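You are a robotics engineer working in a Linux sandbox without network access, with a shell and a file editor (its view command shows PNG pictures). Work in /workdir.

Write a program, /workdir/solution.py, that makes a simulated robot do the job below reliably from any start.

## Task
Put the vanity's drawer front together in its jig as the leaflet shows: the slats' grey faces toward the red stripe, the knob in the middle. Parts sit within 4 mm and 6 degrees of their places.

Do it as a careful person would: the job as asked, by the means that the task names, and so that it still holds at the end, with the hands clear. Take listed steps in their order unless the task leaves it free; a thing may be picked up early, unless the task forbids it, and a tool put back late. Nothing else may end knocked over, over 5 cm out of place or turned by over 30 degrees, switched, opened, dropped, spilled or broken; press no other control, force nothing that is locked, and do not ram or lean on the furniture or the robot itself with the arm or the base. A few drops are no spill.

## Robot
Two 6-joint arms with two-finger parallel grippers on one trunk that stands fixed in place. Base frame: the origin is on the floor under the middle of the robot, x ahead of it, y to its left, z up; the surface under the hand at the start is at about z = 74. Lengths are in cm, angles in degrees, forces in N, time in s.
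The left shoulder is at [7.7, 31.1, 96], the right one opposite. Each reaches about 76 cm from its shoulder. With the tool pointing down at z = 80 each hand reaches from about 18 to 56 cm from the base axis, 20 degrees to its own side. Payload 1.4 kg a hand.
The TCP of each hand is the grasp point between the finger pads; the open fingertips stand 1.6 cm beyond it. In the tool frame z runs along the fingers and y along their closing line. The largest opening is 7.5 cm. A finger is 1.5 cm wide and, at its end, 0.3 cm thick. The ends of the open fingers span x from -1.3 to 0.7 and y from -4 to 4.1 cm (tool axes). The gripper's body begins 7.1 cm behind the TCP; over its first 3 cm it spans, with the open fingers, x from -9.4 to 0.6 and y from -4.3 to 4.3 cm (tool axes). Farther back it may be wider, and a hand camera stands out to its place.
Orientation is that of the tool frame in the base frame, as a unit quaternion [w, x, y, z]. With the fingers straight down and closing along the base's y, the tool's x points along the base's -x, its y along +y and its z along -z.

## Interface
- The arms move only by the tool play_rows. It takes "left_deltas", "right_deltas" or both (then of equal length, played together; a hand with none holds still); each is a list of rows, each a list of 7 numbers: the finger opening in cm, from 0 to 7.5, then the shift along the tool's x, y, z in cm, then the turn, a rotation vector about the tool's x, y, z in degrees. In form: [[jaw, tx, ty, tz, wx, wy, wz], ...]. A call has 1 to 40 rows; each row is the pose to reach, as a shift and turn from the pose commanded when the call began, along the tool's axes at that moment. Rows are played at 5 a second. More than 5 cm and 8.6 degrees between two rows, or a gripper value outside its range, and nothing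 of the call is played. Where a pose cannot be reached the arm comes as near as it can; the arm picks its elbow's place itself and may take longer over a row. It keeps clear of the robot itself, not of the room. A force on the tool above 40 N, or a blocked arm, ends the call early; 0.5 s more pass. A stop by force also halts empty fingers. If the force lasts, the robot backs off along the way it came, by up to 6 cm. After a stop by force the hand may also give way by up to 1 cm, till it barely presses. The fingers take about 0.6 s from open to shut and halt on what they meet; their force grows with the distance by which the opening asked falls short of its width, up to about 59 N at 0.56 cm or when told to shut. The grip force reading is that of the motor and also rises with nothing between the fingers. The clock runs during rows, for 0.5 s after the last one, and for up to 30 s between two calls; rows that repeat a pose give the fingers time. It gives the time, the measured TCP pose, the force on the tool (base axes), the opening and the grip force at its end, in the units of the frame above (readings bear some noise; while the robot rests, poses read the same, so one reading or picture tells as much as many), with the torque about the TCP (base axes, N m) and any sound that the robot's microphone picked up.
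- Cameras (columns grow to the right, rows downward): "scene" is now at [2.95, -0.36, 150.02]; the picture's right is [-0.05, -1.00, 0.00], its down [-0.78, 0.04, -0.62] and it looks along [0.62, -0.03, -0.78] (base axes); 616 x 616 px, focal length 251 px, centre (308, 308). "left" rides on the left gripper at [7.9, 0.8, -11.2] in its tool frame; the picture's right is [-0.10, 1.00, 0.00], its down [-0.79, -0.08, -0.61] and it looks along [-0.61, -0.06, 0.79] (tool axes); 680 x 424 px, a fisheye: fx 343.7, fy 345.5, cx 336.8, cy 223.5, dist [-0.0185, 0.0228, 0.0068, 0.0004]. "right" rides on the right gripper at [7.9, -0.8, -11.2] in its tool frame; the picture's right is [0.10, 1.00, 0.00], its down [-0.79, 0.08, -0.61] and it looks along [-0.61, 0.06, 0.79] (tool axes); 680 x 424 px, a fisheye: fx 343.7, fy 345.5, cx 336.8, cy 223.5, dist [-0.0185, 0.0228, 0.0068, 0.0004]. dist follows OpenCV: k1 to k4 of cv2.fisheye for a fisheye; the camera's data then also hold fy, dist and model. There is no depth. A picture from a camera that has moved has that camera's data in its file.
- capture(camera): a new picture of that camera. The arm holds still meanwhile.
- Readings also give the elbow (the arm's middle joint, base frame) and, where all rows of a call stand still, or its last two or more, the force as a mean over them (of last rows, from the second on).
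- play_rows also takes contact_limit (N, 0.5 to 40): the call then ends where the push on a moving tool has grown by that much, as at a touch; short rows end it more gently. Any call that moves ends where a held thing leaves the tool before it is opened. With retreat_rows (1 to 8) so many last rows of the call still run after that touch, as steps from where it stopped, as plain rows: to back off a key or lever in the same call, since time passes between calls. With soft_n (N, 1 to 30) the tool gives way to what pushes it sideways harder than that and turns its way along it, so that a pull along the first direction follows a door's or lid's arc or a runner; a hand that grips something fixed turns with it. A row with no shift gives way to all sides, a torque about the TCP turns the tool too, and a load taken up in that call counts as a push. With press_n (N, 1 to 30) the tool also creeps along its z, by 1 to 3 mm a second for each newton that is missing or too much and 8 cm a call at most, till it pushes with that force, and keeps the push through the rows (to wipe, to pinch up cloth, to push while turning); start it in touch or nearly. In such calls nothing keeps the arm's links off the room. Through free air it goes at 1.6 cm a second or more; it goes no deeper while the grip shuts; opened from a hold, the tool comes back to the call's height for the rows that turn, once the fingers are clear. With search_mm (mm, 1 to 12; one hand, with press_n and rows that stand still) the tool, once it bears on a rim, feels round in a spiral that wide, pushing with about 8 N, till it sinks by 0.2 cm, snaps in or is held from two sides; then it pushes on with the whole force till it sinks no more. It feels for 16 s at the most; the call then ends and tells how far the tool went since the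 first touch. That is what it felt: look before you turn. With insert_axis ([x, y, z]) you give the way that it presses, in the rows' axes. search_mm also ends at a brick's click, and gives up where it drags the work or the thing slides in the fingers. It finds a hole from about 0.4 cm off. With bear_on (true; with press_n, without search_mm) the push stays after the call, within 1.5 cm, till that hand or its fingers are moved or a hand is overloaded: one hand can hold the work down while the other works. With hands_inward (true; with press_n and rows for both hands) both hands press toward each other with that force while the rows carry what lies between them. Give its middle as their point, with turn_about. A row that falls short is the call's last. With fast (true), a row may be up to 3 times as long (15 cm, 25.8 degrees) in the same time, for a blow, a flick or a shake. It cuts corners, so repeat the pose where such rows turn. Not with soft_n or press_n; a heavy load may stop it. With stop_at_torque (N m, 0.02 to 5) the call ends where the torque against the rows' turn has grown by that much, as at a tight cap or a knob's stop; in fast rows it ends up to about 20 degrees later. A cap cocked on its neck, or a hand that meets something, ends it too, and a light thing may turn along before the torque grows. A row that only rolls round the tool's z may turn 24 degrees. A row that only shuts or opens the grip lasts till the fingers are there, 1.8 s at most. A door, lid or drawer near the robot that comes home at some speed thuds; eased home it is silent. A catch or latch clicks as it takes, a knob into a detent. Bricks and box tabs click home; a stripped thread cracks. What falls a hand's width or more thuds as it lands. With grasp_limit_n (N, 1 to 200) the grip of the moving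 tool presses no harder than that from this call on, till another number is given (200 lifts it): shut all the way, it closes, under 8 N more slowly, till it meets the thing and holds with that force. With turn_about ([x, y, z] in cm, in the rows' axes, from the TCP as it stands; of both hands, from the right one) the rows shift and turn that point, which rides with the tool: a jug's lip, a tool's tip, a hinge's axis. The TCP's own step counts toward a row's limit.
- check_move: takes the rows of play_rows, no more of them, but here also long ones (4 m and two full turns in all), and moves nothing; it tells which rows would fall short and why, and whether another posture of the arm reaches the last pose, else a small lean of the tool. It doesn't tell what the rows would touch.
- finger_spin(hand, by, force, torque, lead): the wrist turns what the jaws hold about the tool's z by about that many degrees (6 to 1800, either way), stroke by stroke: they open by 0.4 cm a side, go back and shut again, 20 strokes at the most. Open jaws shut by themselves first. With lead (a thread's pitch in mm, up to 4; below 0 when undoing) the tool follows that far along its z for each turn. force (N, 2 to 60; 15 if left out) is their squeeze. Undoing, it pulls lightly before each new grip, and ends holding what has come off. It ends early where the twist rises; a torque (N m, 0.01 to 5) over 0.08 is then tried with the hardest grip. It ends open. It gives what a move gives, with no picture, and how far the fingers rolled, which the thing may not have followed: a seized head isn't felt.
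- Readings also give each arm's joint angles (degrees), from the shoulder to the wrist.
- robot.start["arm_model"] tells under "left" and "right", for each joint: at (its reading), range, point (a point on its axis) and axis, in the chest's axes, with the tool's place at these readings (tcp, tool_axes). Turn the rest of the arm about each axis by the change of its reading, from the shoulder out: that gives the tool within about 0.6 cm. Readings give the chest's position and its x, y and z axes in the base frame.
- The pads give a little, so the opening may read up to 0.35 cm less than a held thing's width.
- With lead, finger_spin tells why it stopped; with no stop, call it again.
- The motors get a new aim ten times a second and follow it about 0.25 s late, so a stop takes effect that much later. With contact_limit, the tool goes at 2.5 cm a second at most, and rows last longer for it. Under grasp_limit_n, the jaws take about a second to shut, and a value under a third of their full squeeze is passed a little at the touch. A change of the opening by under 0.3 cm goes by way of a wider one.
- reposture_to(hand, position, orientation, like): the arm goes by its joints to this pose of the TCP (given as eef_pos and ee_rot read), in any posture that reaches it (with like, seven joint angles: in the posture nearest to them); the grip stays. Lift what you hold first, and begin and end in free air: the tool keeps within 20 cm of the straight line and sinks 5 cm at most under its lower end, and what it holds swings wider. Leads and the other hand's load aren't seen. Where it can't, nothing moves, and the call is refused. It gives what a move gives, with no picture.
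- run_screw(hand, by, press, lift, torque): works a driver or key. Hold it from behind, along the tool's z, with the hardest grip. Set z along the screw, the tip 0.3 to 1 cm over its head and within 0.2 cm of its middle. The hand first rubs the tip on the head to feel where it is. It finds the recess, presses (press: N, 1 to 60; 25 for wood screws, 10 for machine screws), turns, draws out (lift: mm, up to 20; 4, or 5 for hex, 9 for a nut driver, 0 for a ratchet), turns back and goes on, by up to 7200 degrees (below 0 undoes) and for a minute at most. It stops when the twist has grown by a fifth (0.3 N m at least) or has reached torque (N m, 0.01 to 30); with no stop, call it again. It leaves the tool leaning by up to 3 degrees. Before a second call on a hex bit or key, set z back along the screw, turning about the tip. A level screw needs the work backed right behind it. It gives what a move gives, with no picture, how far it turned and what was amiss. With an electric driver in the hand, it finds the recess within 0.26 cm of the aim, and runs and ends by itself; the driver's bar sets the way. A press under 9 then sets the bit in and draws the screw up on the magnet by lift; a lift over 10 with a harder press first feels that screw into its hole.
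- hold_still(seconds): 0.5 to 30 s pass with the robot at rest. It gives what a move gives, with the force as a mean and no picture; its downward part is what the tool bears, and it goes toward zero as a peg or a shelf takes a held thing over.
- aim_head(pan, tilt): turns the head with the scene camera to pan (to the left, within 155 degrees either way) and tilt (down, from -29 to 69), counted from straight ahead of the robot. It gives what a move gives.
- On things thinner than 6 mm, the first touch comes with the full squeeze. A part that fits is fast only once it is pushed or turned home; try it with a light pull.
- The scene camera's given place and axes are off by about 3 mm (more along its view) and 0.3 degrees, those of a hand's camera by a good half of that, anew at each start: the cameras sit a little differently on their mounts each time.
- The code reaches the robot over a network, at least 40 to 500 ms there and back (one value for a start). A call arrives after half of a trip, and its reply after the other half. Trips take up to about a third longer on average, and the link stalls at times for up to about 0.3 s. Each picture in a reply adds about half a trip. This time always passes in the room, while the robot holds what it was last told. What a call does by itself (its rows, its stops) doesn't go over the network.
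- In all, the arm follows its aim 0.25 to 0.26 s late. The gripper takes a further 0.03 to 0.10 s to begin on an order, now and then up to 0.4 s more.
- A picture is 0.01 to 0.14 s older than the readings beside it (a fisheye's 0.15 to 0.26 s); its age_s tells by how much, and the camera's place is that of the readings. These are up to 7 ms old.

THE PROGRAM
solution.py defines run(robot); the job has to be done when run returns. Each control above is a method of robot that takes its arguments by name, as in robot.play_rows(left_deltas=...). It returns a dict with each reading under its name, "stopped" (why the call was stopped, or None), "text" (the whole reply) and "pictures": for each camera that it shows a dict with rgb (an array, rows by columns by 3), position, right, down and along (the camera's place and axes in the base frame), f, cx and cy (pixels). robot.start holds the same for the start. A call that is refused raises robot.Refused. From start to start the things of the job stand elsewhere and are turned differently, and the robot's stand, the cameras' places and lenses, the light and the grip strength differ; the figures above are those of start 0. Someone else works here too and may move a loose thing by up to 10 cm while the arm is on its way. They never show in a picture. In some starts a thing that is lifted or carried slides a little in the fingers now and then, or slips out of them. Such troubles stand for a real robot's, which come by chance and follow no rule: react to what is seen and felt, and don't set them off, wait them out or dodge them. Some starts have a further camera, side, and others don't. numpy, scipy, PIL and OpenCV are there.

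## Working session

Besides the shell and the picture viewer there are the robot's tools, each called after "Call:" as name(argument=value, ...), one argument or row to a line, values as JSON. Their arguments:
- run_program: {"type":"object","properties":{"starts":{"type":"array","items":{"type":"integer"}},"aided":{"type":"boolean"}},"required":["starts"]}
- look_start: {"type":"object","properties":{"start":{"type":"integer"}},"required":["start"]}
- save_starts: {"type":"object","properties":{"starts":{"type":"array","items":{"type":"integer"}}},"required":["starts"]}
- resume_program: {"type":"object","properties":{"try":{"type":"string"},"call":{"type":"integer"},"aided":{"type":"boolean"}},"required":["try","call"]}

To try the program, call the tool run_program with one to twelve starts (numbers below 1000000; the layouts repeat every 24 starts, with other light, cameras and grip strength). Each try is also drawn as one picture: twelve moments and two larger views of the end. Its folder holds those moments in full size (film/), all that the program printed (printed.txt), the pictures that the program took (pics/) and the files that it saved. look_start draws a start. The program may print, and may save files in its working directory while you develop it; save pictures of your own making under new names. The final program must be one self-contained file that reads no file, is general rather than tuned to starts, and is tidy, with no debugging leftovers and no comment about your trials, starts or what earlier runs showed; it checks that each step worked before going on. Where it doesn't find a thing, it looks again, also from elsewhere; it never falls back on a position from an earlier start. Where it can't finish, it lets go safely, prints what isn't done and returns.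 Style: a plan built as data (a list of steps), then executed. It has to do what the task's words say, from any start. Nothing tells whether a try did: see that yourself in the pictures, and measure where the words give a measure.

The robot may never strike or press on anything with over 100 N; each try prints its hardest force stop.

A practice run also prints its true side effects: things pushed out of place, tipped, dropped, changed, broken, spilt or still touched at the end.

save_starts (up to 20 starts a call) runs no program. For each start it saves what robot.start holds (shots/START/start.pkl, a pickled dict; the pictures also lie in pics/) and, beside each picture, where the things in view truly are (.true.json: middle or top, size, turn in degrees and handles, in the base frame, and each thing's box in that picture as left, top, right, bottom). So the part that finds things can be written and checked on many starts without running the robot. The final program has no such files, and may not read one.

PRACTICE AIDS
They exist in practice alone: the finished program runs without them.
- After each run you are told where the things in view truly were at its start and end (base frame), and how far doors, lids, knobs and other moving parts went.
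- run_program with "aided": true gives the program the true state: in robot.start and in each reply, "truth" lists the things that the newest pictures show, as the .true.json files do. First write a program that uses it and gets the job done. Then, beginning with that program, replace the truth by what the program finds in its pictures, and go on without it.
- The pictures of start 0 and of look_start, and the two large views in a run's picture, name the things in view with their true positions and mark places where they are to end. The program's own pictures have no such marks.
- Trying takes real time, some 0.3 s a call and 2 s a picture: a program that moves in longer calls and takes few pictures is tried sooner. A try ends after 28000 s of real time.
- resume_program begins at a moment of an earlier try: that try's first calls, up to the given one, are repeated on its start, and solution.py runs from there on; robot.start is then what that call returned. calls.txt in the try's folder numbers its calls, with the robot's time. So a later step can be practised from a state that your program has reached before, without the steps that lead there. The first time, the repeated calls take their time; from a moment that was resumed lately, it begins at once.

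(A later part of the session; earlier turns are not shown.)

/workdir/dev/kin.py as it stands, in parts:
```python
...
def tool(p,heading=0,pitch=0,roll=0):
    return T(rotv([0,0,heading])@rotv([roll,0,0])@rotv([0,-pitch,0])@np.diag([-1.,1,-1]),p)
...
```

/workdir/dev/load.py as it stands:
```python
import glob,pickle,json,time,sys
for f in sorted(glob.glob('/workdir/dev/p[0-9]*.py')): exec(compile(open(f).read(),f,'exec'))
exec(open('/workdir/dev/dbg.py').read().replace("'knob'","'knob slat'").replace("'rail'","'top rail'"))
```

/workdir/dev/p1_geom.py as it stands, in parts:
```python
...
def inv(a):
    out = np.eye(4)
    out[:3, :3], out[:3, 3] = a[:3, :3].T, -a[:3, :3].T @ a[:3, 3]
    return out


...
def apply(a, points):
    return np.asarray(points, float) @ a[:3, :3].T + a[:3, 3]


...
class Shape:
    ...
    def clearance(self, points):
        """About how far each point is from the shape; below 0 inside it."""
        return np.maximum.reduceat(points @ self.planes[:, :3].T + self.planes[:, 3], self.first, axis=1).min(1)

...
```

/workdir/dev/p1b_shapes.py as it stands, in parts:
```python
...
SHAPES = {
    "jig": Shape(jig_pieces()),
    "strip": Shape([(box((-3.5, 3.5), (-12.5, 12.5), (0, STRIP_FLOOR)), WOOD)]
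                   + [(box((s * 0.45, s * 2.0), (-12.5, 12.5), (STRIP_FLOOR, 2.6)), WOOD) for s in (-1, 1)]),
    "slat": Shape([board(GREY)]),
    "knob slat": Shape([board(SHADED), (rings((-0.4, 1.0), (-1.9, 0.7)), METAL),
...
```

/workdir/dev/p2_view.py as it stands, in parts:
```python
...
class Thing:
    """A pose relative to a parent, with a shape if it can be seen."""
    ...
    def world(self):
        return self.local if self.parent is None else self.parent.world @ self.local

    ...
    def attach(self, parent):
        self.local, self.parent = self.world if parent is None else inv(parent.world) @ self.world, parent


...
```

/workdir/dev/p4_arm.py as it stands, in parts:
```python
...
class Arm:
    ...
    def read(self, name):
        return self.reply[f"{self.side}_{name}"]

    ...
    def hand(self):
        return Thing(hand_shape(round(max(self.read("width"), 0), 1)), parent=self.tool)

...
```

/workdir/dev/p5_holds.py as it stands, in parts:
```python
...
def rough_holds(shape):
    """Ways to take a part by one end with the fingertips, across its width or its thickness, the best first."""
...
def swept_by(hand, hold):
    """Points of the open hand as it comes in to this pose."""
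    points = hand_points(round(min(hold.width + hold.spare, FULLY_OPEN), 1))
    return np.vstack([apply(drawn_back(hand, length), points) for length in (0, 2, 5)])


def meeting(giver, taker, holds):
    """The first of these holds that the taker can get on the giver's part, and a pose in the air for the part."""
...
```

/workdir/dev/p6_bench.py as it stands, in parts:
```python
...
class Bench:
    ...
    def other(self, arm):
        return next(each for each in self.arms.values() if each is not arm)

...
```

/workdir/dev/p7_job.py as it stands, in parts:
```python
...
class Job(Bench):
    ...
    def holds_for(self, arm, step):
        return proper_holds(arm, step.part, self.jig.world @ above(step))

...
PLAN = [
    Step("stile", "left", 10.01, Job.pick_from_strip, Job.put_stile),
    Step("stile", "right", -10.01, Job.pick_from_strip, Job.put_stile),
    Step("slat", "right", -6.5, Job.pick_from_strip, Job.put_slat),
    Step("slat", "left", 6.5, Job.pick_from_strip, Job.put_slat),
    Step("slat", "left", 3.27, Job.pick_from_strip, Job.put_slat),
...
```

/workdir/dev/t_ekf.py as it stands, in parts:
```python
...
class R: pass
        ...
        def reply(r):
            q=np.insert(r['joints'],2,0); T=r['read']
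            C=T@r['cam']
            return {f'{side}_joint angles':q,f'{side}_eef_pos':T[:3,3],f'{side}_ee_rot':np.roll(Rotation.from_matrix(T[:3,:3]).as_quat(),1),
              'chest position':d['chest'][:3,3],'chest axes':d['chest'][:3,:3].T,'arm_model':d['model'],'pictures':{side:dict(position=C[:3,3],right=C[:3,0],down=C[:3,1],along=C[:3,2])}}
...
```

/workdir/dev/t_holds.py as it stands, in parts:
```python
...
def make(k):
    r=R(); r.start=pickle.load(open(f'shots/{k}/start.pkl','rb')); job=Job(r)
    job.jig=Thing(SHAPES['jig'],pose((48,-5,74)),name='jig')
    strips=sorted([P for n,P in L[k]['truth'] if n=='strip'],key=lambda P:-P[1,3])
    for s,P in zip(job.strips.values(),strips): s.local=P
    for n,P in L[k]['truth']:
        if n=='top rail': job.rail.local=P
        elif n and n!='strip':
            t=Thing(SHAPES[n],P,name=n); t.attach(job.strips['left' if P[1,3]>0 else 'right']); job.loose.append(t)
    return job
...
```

View /workdir/v/a.png

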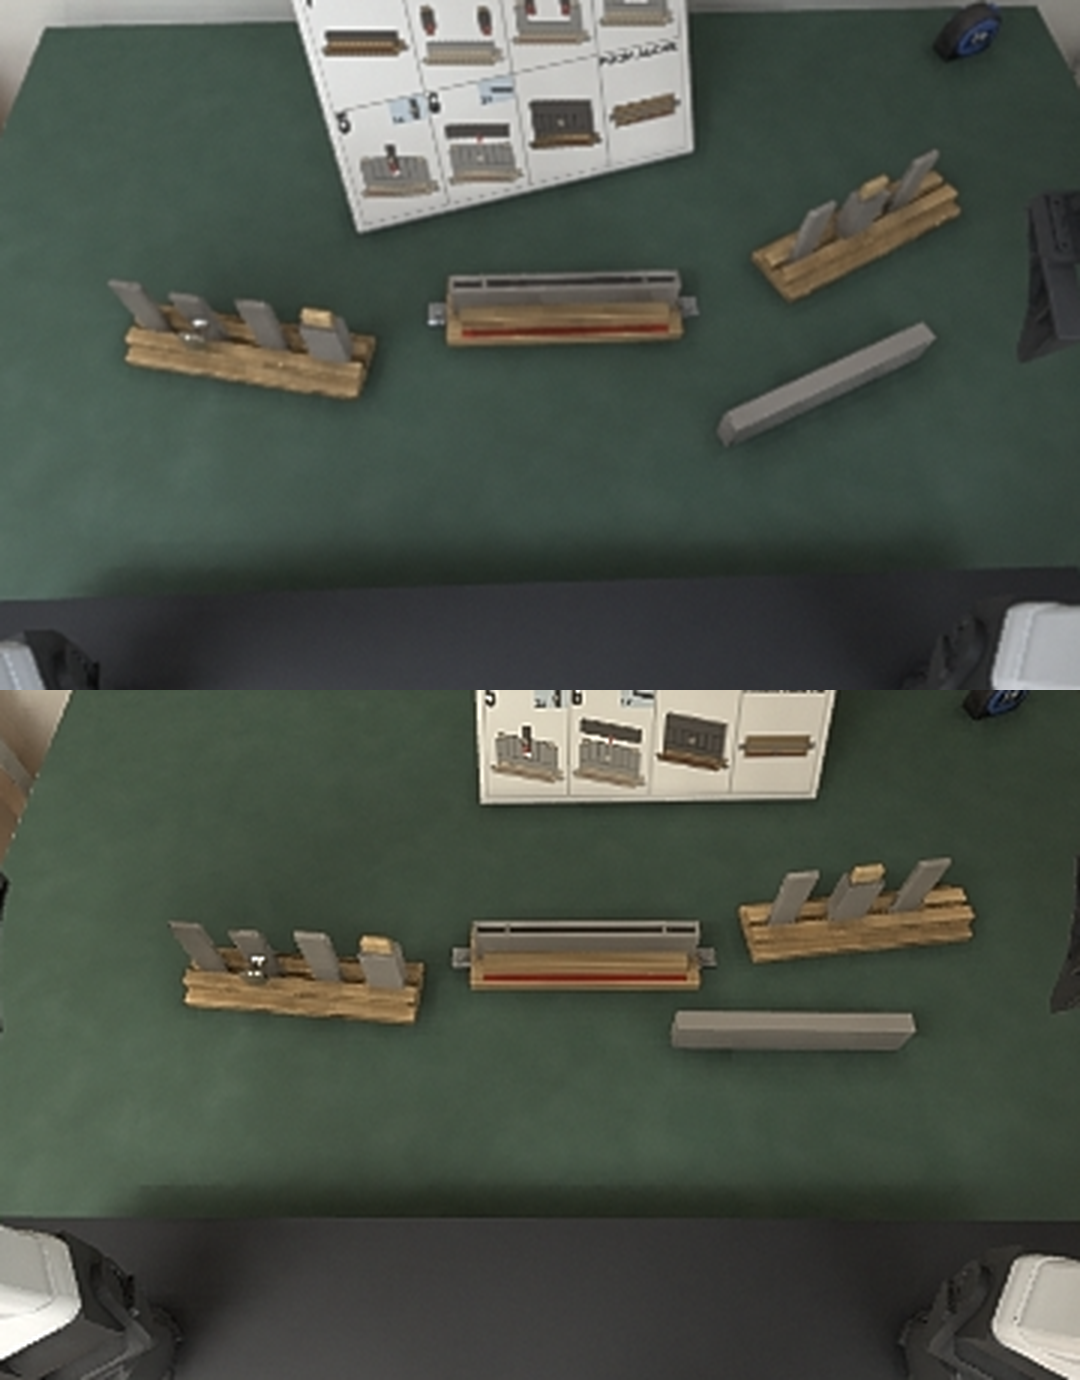

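View /workdir/v/b.png

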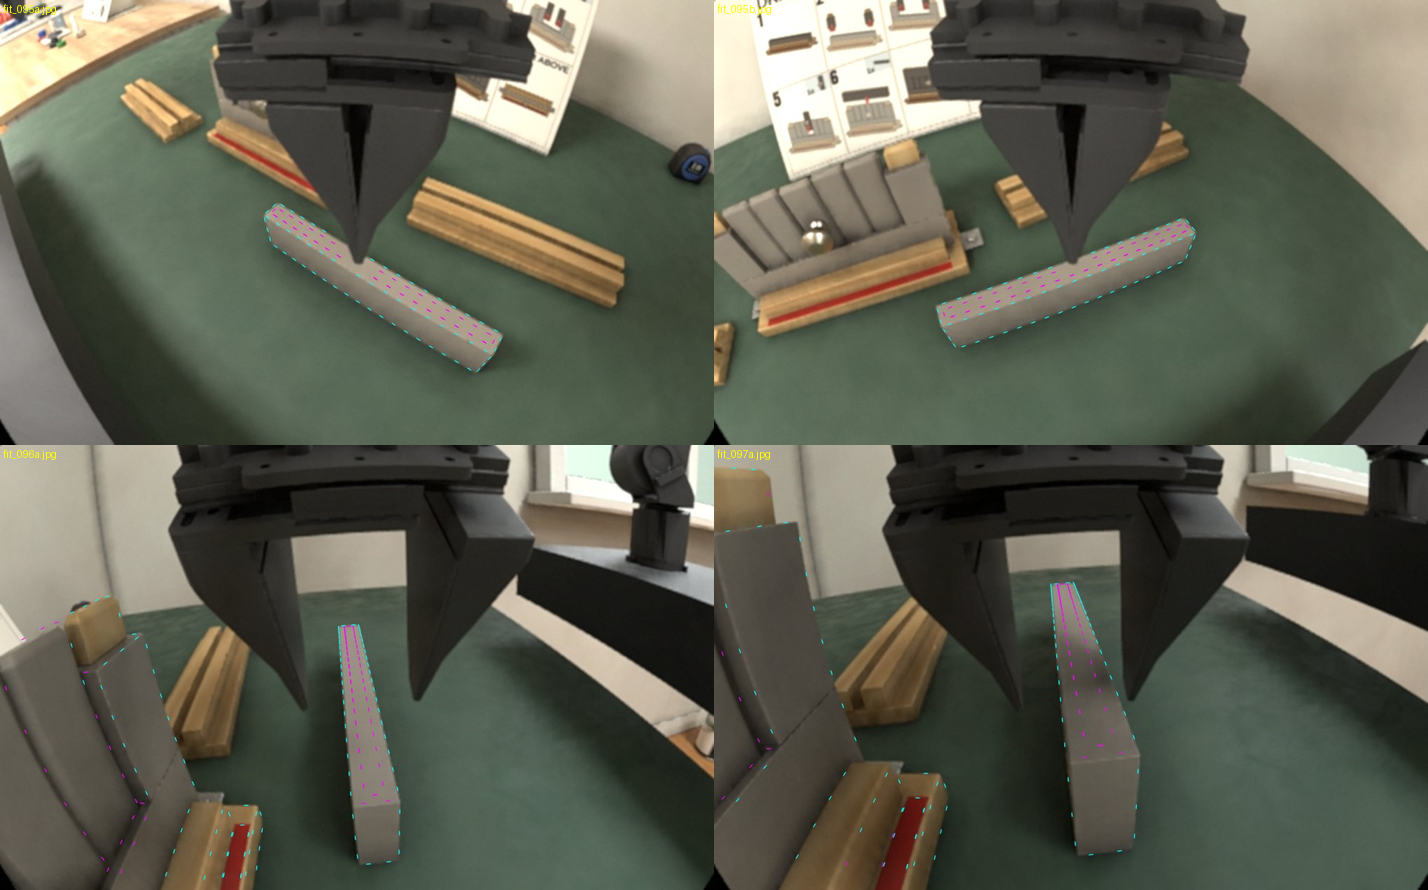

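```bash
cd /workdir; cat > dev/t_meet.py <<'E'
__name__='x'
exec(open('/workdir/dev/t_holds.py').read())
job=make(0)
steps={s.part:s for s in PLAN}
for kind in sys.argv[1:]:
  step=steps[kind]; shape=SHAPES[kind]; seen=set()
  for side in ('left',):
    giver=job.arms[side]; taker=job.other(giver)
    holds=job.holds_for(taker,step)
    half=shape.corners[0].max(0); thin,wide,long=np.eye(3)[np.argsort(half)]
    for hold in rough_holds(shape):
        h=hold.hand; tip=apply(h,(0,0,1.6))
        if tip@long<0 or hold.spare<2: continue
        lean=round(np.degrees(np.arcsin(-h[:3,2]@long)))
        key=(hold.width,tuple(np.sign((h[:3,2]*(1-long)).round(3))),lean,h[:3,0]@long<0)
        if key in seen or lean not in(0,20,30,60,-15) or (hold.width<3 and kind!='top rail'): continue
        seen.add(key)
        giver.reply=dict(giver.reply); giver.reply[side+'_width']=hold.width
        part=Thing(shape,giver.tool.world@inv(h),name=kind); part.attach(giver.camera); giver.held=part
        way=Thing(giver.hand().shape,h)
        gaps=[way.clearance(swept_by(x.hand,x)) for x in holds]
        t=time.time()
        try:
            hd,place=meeting(giver,taker,holds); r=f'ok #{[x is hd for x in holds].index(True)} gap {way.clearance(swept_by(hd.hand,hd)):.1f} at {place[:3,3]} giver z {(place@h)[:3,2]} taker z {(place@hd.hand)[:3,2]}'
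        except Trouble: r='FAIL'
        print(kind,side,hold.width,np.array(key[1]),'lean',lean,'cam in' if key[3] else 'cam out',f'maxgap {max(gaps):.1f}',r,f'{time.time()-t:.0f}s',flush=True)
E
(timeout 550 python3 dev/t_meet.py slat "knob slat" > /tmp/m1.txt 2>&1 &) ; timeout 550 python3 dev/t_meet.py "top rail" stile > /tmp/m2.txt 2>&1; sleep 5; cat /tmp/m1.txt /tmp/m2.txt | cut -c1-170
```

```text
slat left 3.2 [-1.  0.  0.] lean 20 cam out maxgap 4.6 ok #11 gap 4.5 at [ 40.   0. 103.] giver z [-0.   -0.94 -0.33] taker z [-0.07  0.91 -0.4 ] 0s
slat left 3.2 [-1.  0.  0.] lean 30 cam out maxgap 5.1 ok #11 gap 5.1 at [ 40.   0. 103.] giver z [ 0.02 -0.99 -0.16] taker z [-0.07  0.91 -0.4 ] 0s
slat left 3.2 [1. 0. 0.] lean 20 cam out maxgap 4.4 ok #11 gap 4.3 at [ 40.   0. 103.] giver z [ 0.95 -0.28  0.11] taker z [ 0.39  0.63 -0.67] 2s
slat left 3.2 [1. 0. 0.] lean 30 cam out maxgap 5.1 ok #11 gap 5.0 at [ 47.   0. 103.] giver z [ 0.97 -0.19  0.15] taker z [ 0.19  0.84 -0.51] 2s
slat left 3.2 [-1.  0.  0.] lean 0 cam out maxgap 2.2 ok #11 gap 2.1 at [ 40.   0. 103.] giver z [-0.04 -0.77 -0.63] taker z [-0.07  0.91 -0.4 ] 0s
slat left 3.2 [1. 0. 0.] lean 0 cam out maxgap 2.6 ok #11 gap 2.1 at [ 40.   0. 103.] giver z [ 0.99  0.13 -0.04] taker z [ 0.37  0.45 -0.81] 1s
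slat left 3.2 [1. 0. 0.] lean 20 cam in maxgap 5.3 FAIL 27s
slat left 3.2 [1. 0. 0.] lean 30 cam in maxgap 5.1 FAIL 32s
slat left 3.2 [-1.  0.  0.] lean 20 cam in maxgap 5.6 FAIL 35s
slat left 3.2 [-1.  0.  0.] lean 30 cam in maxgap 5.5 FAIL 34s
slat left 3.2 [-1.  0.  0.] lean 60 cam out maxgap 6.0 ok #16 gap 5.7 at [ 40.   0. 103.] giver z [-0.03 -1.    0.02] taker z [ 0.06  0.99 -0.11] 18s
slat left 3.2 [1. 0. 0.] lean 60 cam out maxgap 5.8 FAIL 36s
slat left 3.2 [-1.  0.  0.] lean -15 cam out maxgap 0.6 FAIL 0s
slat left 3.2 [1. 0. 0.] lean -15 cam out maxgap -0.8 FAIL 0s
slat left 3.2 [1. 0. 0.] lean 0 cam in maxgap 1.9 ok #21 gap 1.9 at [ 47.   0. 103.] giver z [ 0.65 -0.75  0.13] taker z [0.94 0.35 0.01] 3s
slat left 3.2 [-1.  0.  0.] lean 0 cam in maxgap 5.2 FAIL 35s
slat left 3.2 [1. 0. 0.] lean 60 cam in maxgap 5.0 FAIL 32s
slat left 3.2 [-1.  0.  0.] lean 60 cam in maxgap 4.6 FAIL 30s
slat left 3.2 [1. 0. 0.] lean -15 cam in maxgap -0.4 FAIL 0s
slat left 3.2 [-1.  0.  0.] lean -15 cam in maxgap 4.4 ok #21 gap 2.5 at [ 40.   0. 103.] giver z [ 0.03 -0.54 -0.84] taker z [0.99 0.13 0.08] 38s
knob slat left 3.2 [-1.  0.  0.] lean 20 cam out maxgap 1.6 ok #4 gap 1.6 at [ 40.   0. 103.] giver z [ 0.18 -0.98 -0.1 ] taker z [-0.11  0.97 -0.21] 1s
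knob slat left 3.2 [-1.  0.  0.] lean 30 cam out maxgap 1.6 ok #4 gap 1.6 at [ 40.   0. 103.] giver z [ 0.14 -0.99  0.07] taker z [-0.11  0.97 -0.21] 1s
knob slat left 3.2 [1. 0. 0.] lean 20 cam out maxgap -0.7 FAIL 0s
knob slat left 3.2 [1. 0. 0.] lean 30 cam out maxgap 0.7 FAIL 0s
knob slat left 3.2 [-1.  0.  0.] lean 0 cam out maxgap 1.3 FAIL 0s
knob slat left 3.2 [1. 0. 0.] lean 0 cam out maxgap -4.1 FAIL 0s
knob slat left 3.2 [1. 0. 0.] lean 20 cam in maxgap -1.4 FAIL 0s
knob slat left 3.2 [1. 0. 0.] lean 30 cam in maxgap 0.4 FAIL 0s
knob slat left 3.2 [-1.  0.  0.] lean 20 cam in maxgap 1.2 FAIL 0s
knob slat left 3.2 [-1.  0.  0.] lean 30 cam in maxgap 1.4 FAIL 0s
knob slat left 3.2 [-1.  0.  0.] lean 60 cam out maxgap 2.0 FAIL 12s
knob slat left 3.2 [1. 0. 0.] lean 60 cam out maxgap 2.4 FAIL 12s
knob slat left 3.2 [-1.  0.  0.] lean -15 cam out maxgap 0.7 FAIL 0s
knob slat left 3.2 [1. 0. 0.] lean -15 cam out maxgap -1.8 FAIL 0s
knob slat left 3.2 [1. 0. 0.] lean 0 cam in maxgap -0.9 FAIL 0s
knob slat left 3.2 [-1.  0.  0.] lean 0 cam in maxgap 1.3 FAIL 0s
knob slat left 3.2 [1. 0. 0.] lean 60 cam in maxgap 2.8 FAIL 12s
knob slat left 3.2 [-1.  0.  0.] lean 60 cam in maxgap 2.0 FAIL 12s
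knob slat left 3.2 [1. 0. 0.] lean -15 cam in maxgap -2.6 FAIL 0s
knob slat left 3.2 [-1.  0.  0.] lean -15 cam in maxgap 1.2 FAIL 0s
top rail left 4.5 [1. 0. 0.] lean 20 cam out maxgap 1.3 FAIL 0s
top rail left 4.5 [1. 0. 0.] lean 30 cam out maxgap 1.9 FAIL 14s
top rail left 4.5 [-1.  0.  0.] lean 20 cam out maxgap 1.3 FAIL 0s
top rail left 4.5 [-1.  0.  0.] lean 30 cam out maxgap 1.9 ok #2 gap 1.6 at [ 40.   0. 103.] giver z [ 0.79 -0.61 -0.06] taker z [ 0.74  0.64 -0.19] 6s
top rail left 4.5 [1. 0. 0.] lean 0 cam out maxgap 0.2 FAIL 0s
top rail left 4.5 [-1.  0.  0.] lean 0 cam out maxgap -0.1 FAIL 0s
top rail left 4.5 [-1.  0.  0.] lean 20 cam in maxgap 2.3 FAIL 8s
top rail left 4.5 [-1.  0.  0.] lean 30 cam in maxgap 2.8 FAIL 7s
top rail left 4.5 [1. 0. 0.] lean 20 cam in maxgap 2.3 ok #0 gap 2.2 at [ 40.   0. 103.] giver z [ 0.34 -0.8  -0.49] taker z [ 0.81  0.58 -0.09] 0s
top rail left 4.5 [1. 0. 0.] lean 30 cam in maxgap 2.8 ok #0 gap 2.6 at [ 40.   0. 103.] giver z [ 0.56 -0.76 -0.33] taker z [ 0.64  0.76 -0.06] 0s
top rail left 4.5 [1. 0. 0.] lean 60 cam out maxgap 3.5 FAIL 7s
top rail left 4.5 [-1.  0.  0.] lean 60 cam out maxgap 3.5 ok #0 gap 3.1 at [ 40.   0. 103.] giver z [-0.06 -0.65 -0.76] taker z [ 0.53  0.81 -0.27] 1s
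top rail left 2.0 [ 0.  0. -1.] lean 20 cam out maxgap -2.9 FAIL 0s
top rail left 2.0 [ 0.  0. -1.] lean 30 cam out maxgap -1.4 FAIL 0s
top rail left 2.0 [0. 0. 1.] lean 20 cam out maxgap 4.4 ok #1 gap 3.8 at [ 47.   0. 103.] giver z [ 0.24 -0.96  0.12] taker z [-0.07  0.98 -0.16] 5s
top rail left 2.0 [0. 0. 1.] lean 30 cam out maxgap 4.4 FAIL 14s
top rail left 4.5 [1. 0. 0.] lean -15 cam out maxgap -0.4 FAIL 0s
top rail left 4.5 [-1.  0.  0.] lean -15 cam out maxgap -0.3 FAIL 0s
top rail left 4.5 [-1.  0.  0.] lean 0 cam in maxgap 2.3 FAIL 10s
top rail left 4.5 [1. 0. 0.] lean 0 cam in maxgap 2.1 ok #0 gap 1.8 at [ 40.   0. 103.] giver z [ 0.55 -0.81 -0.21] taker z [ 0.81  0.58 -0.09] 0s
top rail left 2.0 [ 0.  0. -1.] lean 0 cam out maxgap -4.5 FAIL 0s
top rail left 2.0 [0. 0. 1.] lean 0 cam out maxgap 3.5 FAIL 13s
top rail left 2.0 [0. 0. 1.] lean 20 cam in maxgap 3.2 FAIL 12s
top rail left 2.0 [0. 0. 1.] lean 30 cam in maxgap 3.5 ok #0 gap 2.9 at [ 47.   0. 103.] giver z [-0.15 -0.97 -0.19] taker z [0.13 0.99 0.09] 0s
top rail left 2.0 [ 0.  0. -1.] lean 20 cam in maxgap -1.9 FAIL 0s
top rail left 2.0 [ 0.  0. -1.] lean 30 cam in maxgap -0.3 FAIL 0s
top rail left 4.5 [-1.  0.  0.] lean 60 cam in maxgap 3.3 FAIL 6s
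top rail left 4.5 [1. 0. 0.] lean 60 cam in maxgap 3.3 ok #0 gap 3.1 at [ 40.   0. 103.] giver z [ 0.17 -0.79 -0.59] taker z [ 0.77  0.64 -0.04] 0s
top rail left 4.5 [-1.  0.  0.] lean -15 cam in maxgap 1.2 FAIL 0s
top rail left 4.5 [1. 0. 0.] lean -15 cam in maxgap 1.2 FAIL 0s
top rail left 2.0 [ 0.  0. -1.] lean 60 cam out maxgap 3.5 ok #0 gap 2.4 at [ 40.   0. 103.] giver z [ 0.25 -0.79 -0.56] taker z [ 0.36  0.53 -0.77] 0s
top rail left 2.0 [0. 0. 1.] lean 60 cam out maxgap 4.8 FAIL 11s
top rail left 2.0 [ 0.  0. -1.] lean -15 cam out maxgap -4.6 FAIL 0s
top rail left 2.0 [0. 0. 1.] lean -15 cam out maxgap 2.2 FAIL 12s
top rail left 2.0 [0. 0. 1.] lean 0 cam in maxgap 3.3 ok #3 gap 3.2 at [ 40.   0. 103.] giver z [ 0.55 -0.82  0.18] taker z [-0.06  0.95 -0.3 ] 12s
top rail left 2.0 [ 0.  0. -1.] lean 0 cam in maxgap -1.5 FAIL 0s
top rail left 2.0 [0. 0. 1.] lean 60 cam in maxgap 4.1 ok #0 gap 4.1 at [ 40.   0. 103.] giver z [ 0.05 -0.99 -0.11] taker z [-0.12  0.87 -0.49] 0s
top rail left 2.0 [ 0.  0. -1.] lean 60 cam in maxgap 2.7 ok #1 gap 2.7 at [ 40.   0. 103.] giver z [ 0.15 -0.81 -0.56] taker z [0.99 0.14 0.05] 6s
top rail left 2.0 [0. 0. 1.] lean -15 cam in maxgap 3.7 FAIL 12s
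top rail left 2.0 [ 0.  0. -1.] lean -15 cam in maxgap -2.9 FAIL 0s
stile left 3.8 [-1.  0.  0.] lean 20 cam out maxgap 1.3 FAIL 0s
stile left 3.8 [-1.  0.  0.] lean 30 cam out maxgap 1.6 ok #11 gap 1.5 at [ 40.   0. 103.] giver z [ 0.02 -0.99 -0.16] taker z [-0.07  0.91 -0.4 ] 0s
stile left 3.8 [1. 0. 0.] lean 20 cam out maxgap 1.3 FAIL 0s
stile left 3.8 [1. 0. 0.] lean 30 cam out maxgap 1.6 ok #12 gap 1.5 at [ 47.   0. 103.] giver z [ 0.97 -0.19  0.15] taker z [ 0.24  0.83 -0.5 ] 3s
stile left 3.8 [-1.  0.  0.] lean 0 cam out maxgap 0.4 FAIL 0s
stile left 3.8 [1. 0. 0.] lean 0 cam out maxgap 0.4 FAIL 1s
stile left 3.8 [1. 0. 0.] lean 20 cam in maxgap 1.8 FAIL 33s
stile left 3.8 [1. 0. 0.] lean 30 cam in maxgap 1.9 FAIL 32s
stile left 3.8 [-1.  0.  0.] lean 20 cam in maxgap 1.8 FAIL 32s
stile left 3.8 [-1.  0.  0.] lean 30 cam in maxgap 1.9 FAIL 28s
stile left 3.8 [-1.  0.  0.] lean 60 cam out maxgap 2.2 ok #11 gap 1.9 at [ 40.   0. 103.] giver z [-0.03 -1.    0.02] taker z [ 0.05  1.   -0.07] 2s
stile left 3.8 [1. 0. 0.] lean 60 cam out maxgap 2.2 ok #22 gap 1.9 at [ 40.   0. 103.] giver z [-0.18 -0.98 -0.12] taker z [0.16 0.98 0.07] 37s
stile left 3.8 [-1.  0.  0.] lean -15 cam out maxgap 0.4 FAIL 0s
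stile left 3.8 [1. 0. 0.] lean -15 cam out maxgap 0.4 FAIL 0s
stile left 3.8 [1. 0. 0.] lean 0 cam in maxgap 1.4 FAIL 0s
stile left 3.8 [-1.  0.  0.] lean 0 cam in maxgap 1.4 FAIL 0s
stile left 3.8 [1. 0. 0.] lean 60 cam in maxgap 2.0 ok #30 gap 1.5 at [ 40.   0. 103.] giver z [ 0.39 -0.91  0.14] taker z [-0.09  0.98 -0.2 ] 42s
stile left 3.8 [-1.  0.  0.] lean 60 cam in maxgap 2.0 FAIL 52s
stile left 3.8 [1. 0. 0.] lean -15 cam in maxgap 1.1 FAIL 0s
stile left 3.8 [-1.  0.  0.] lean -15 cam in maxgap 1.1 FAIL 0s
```

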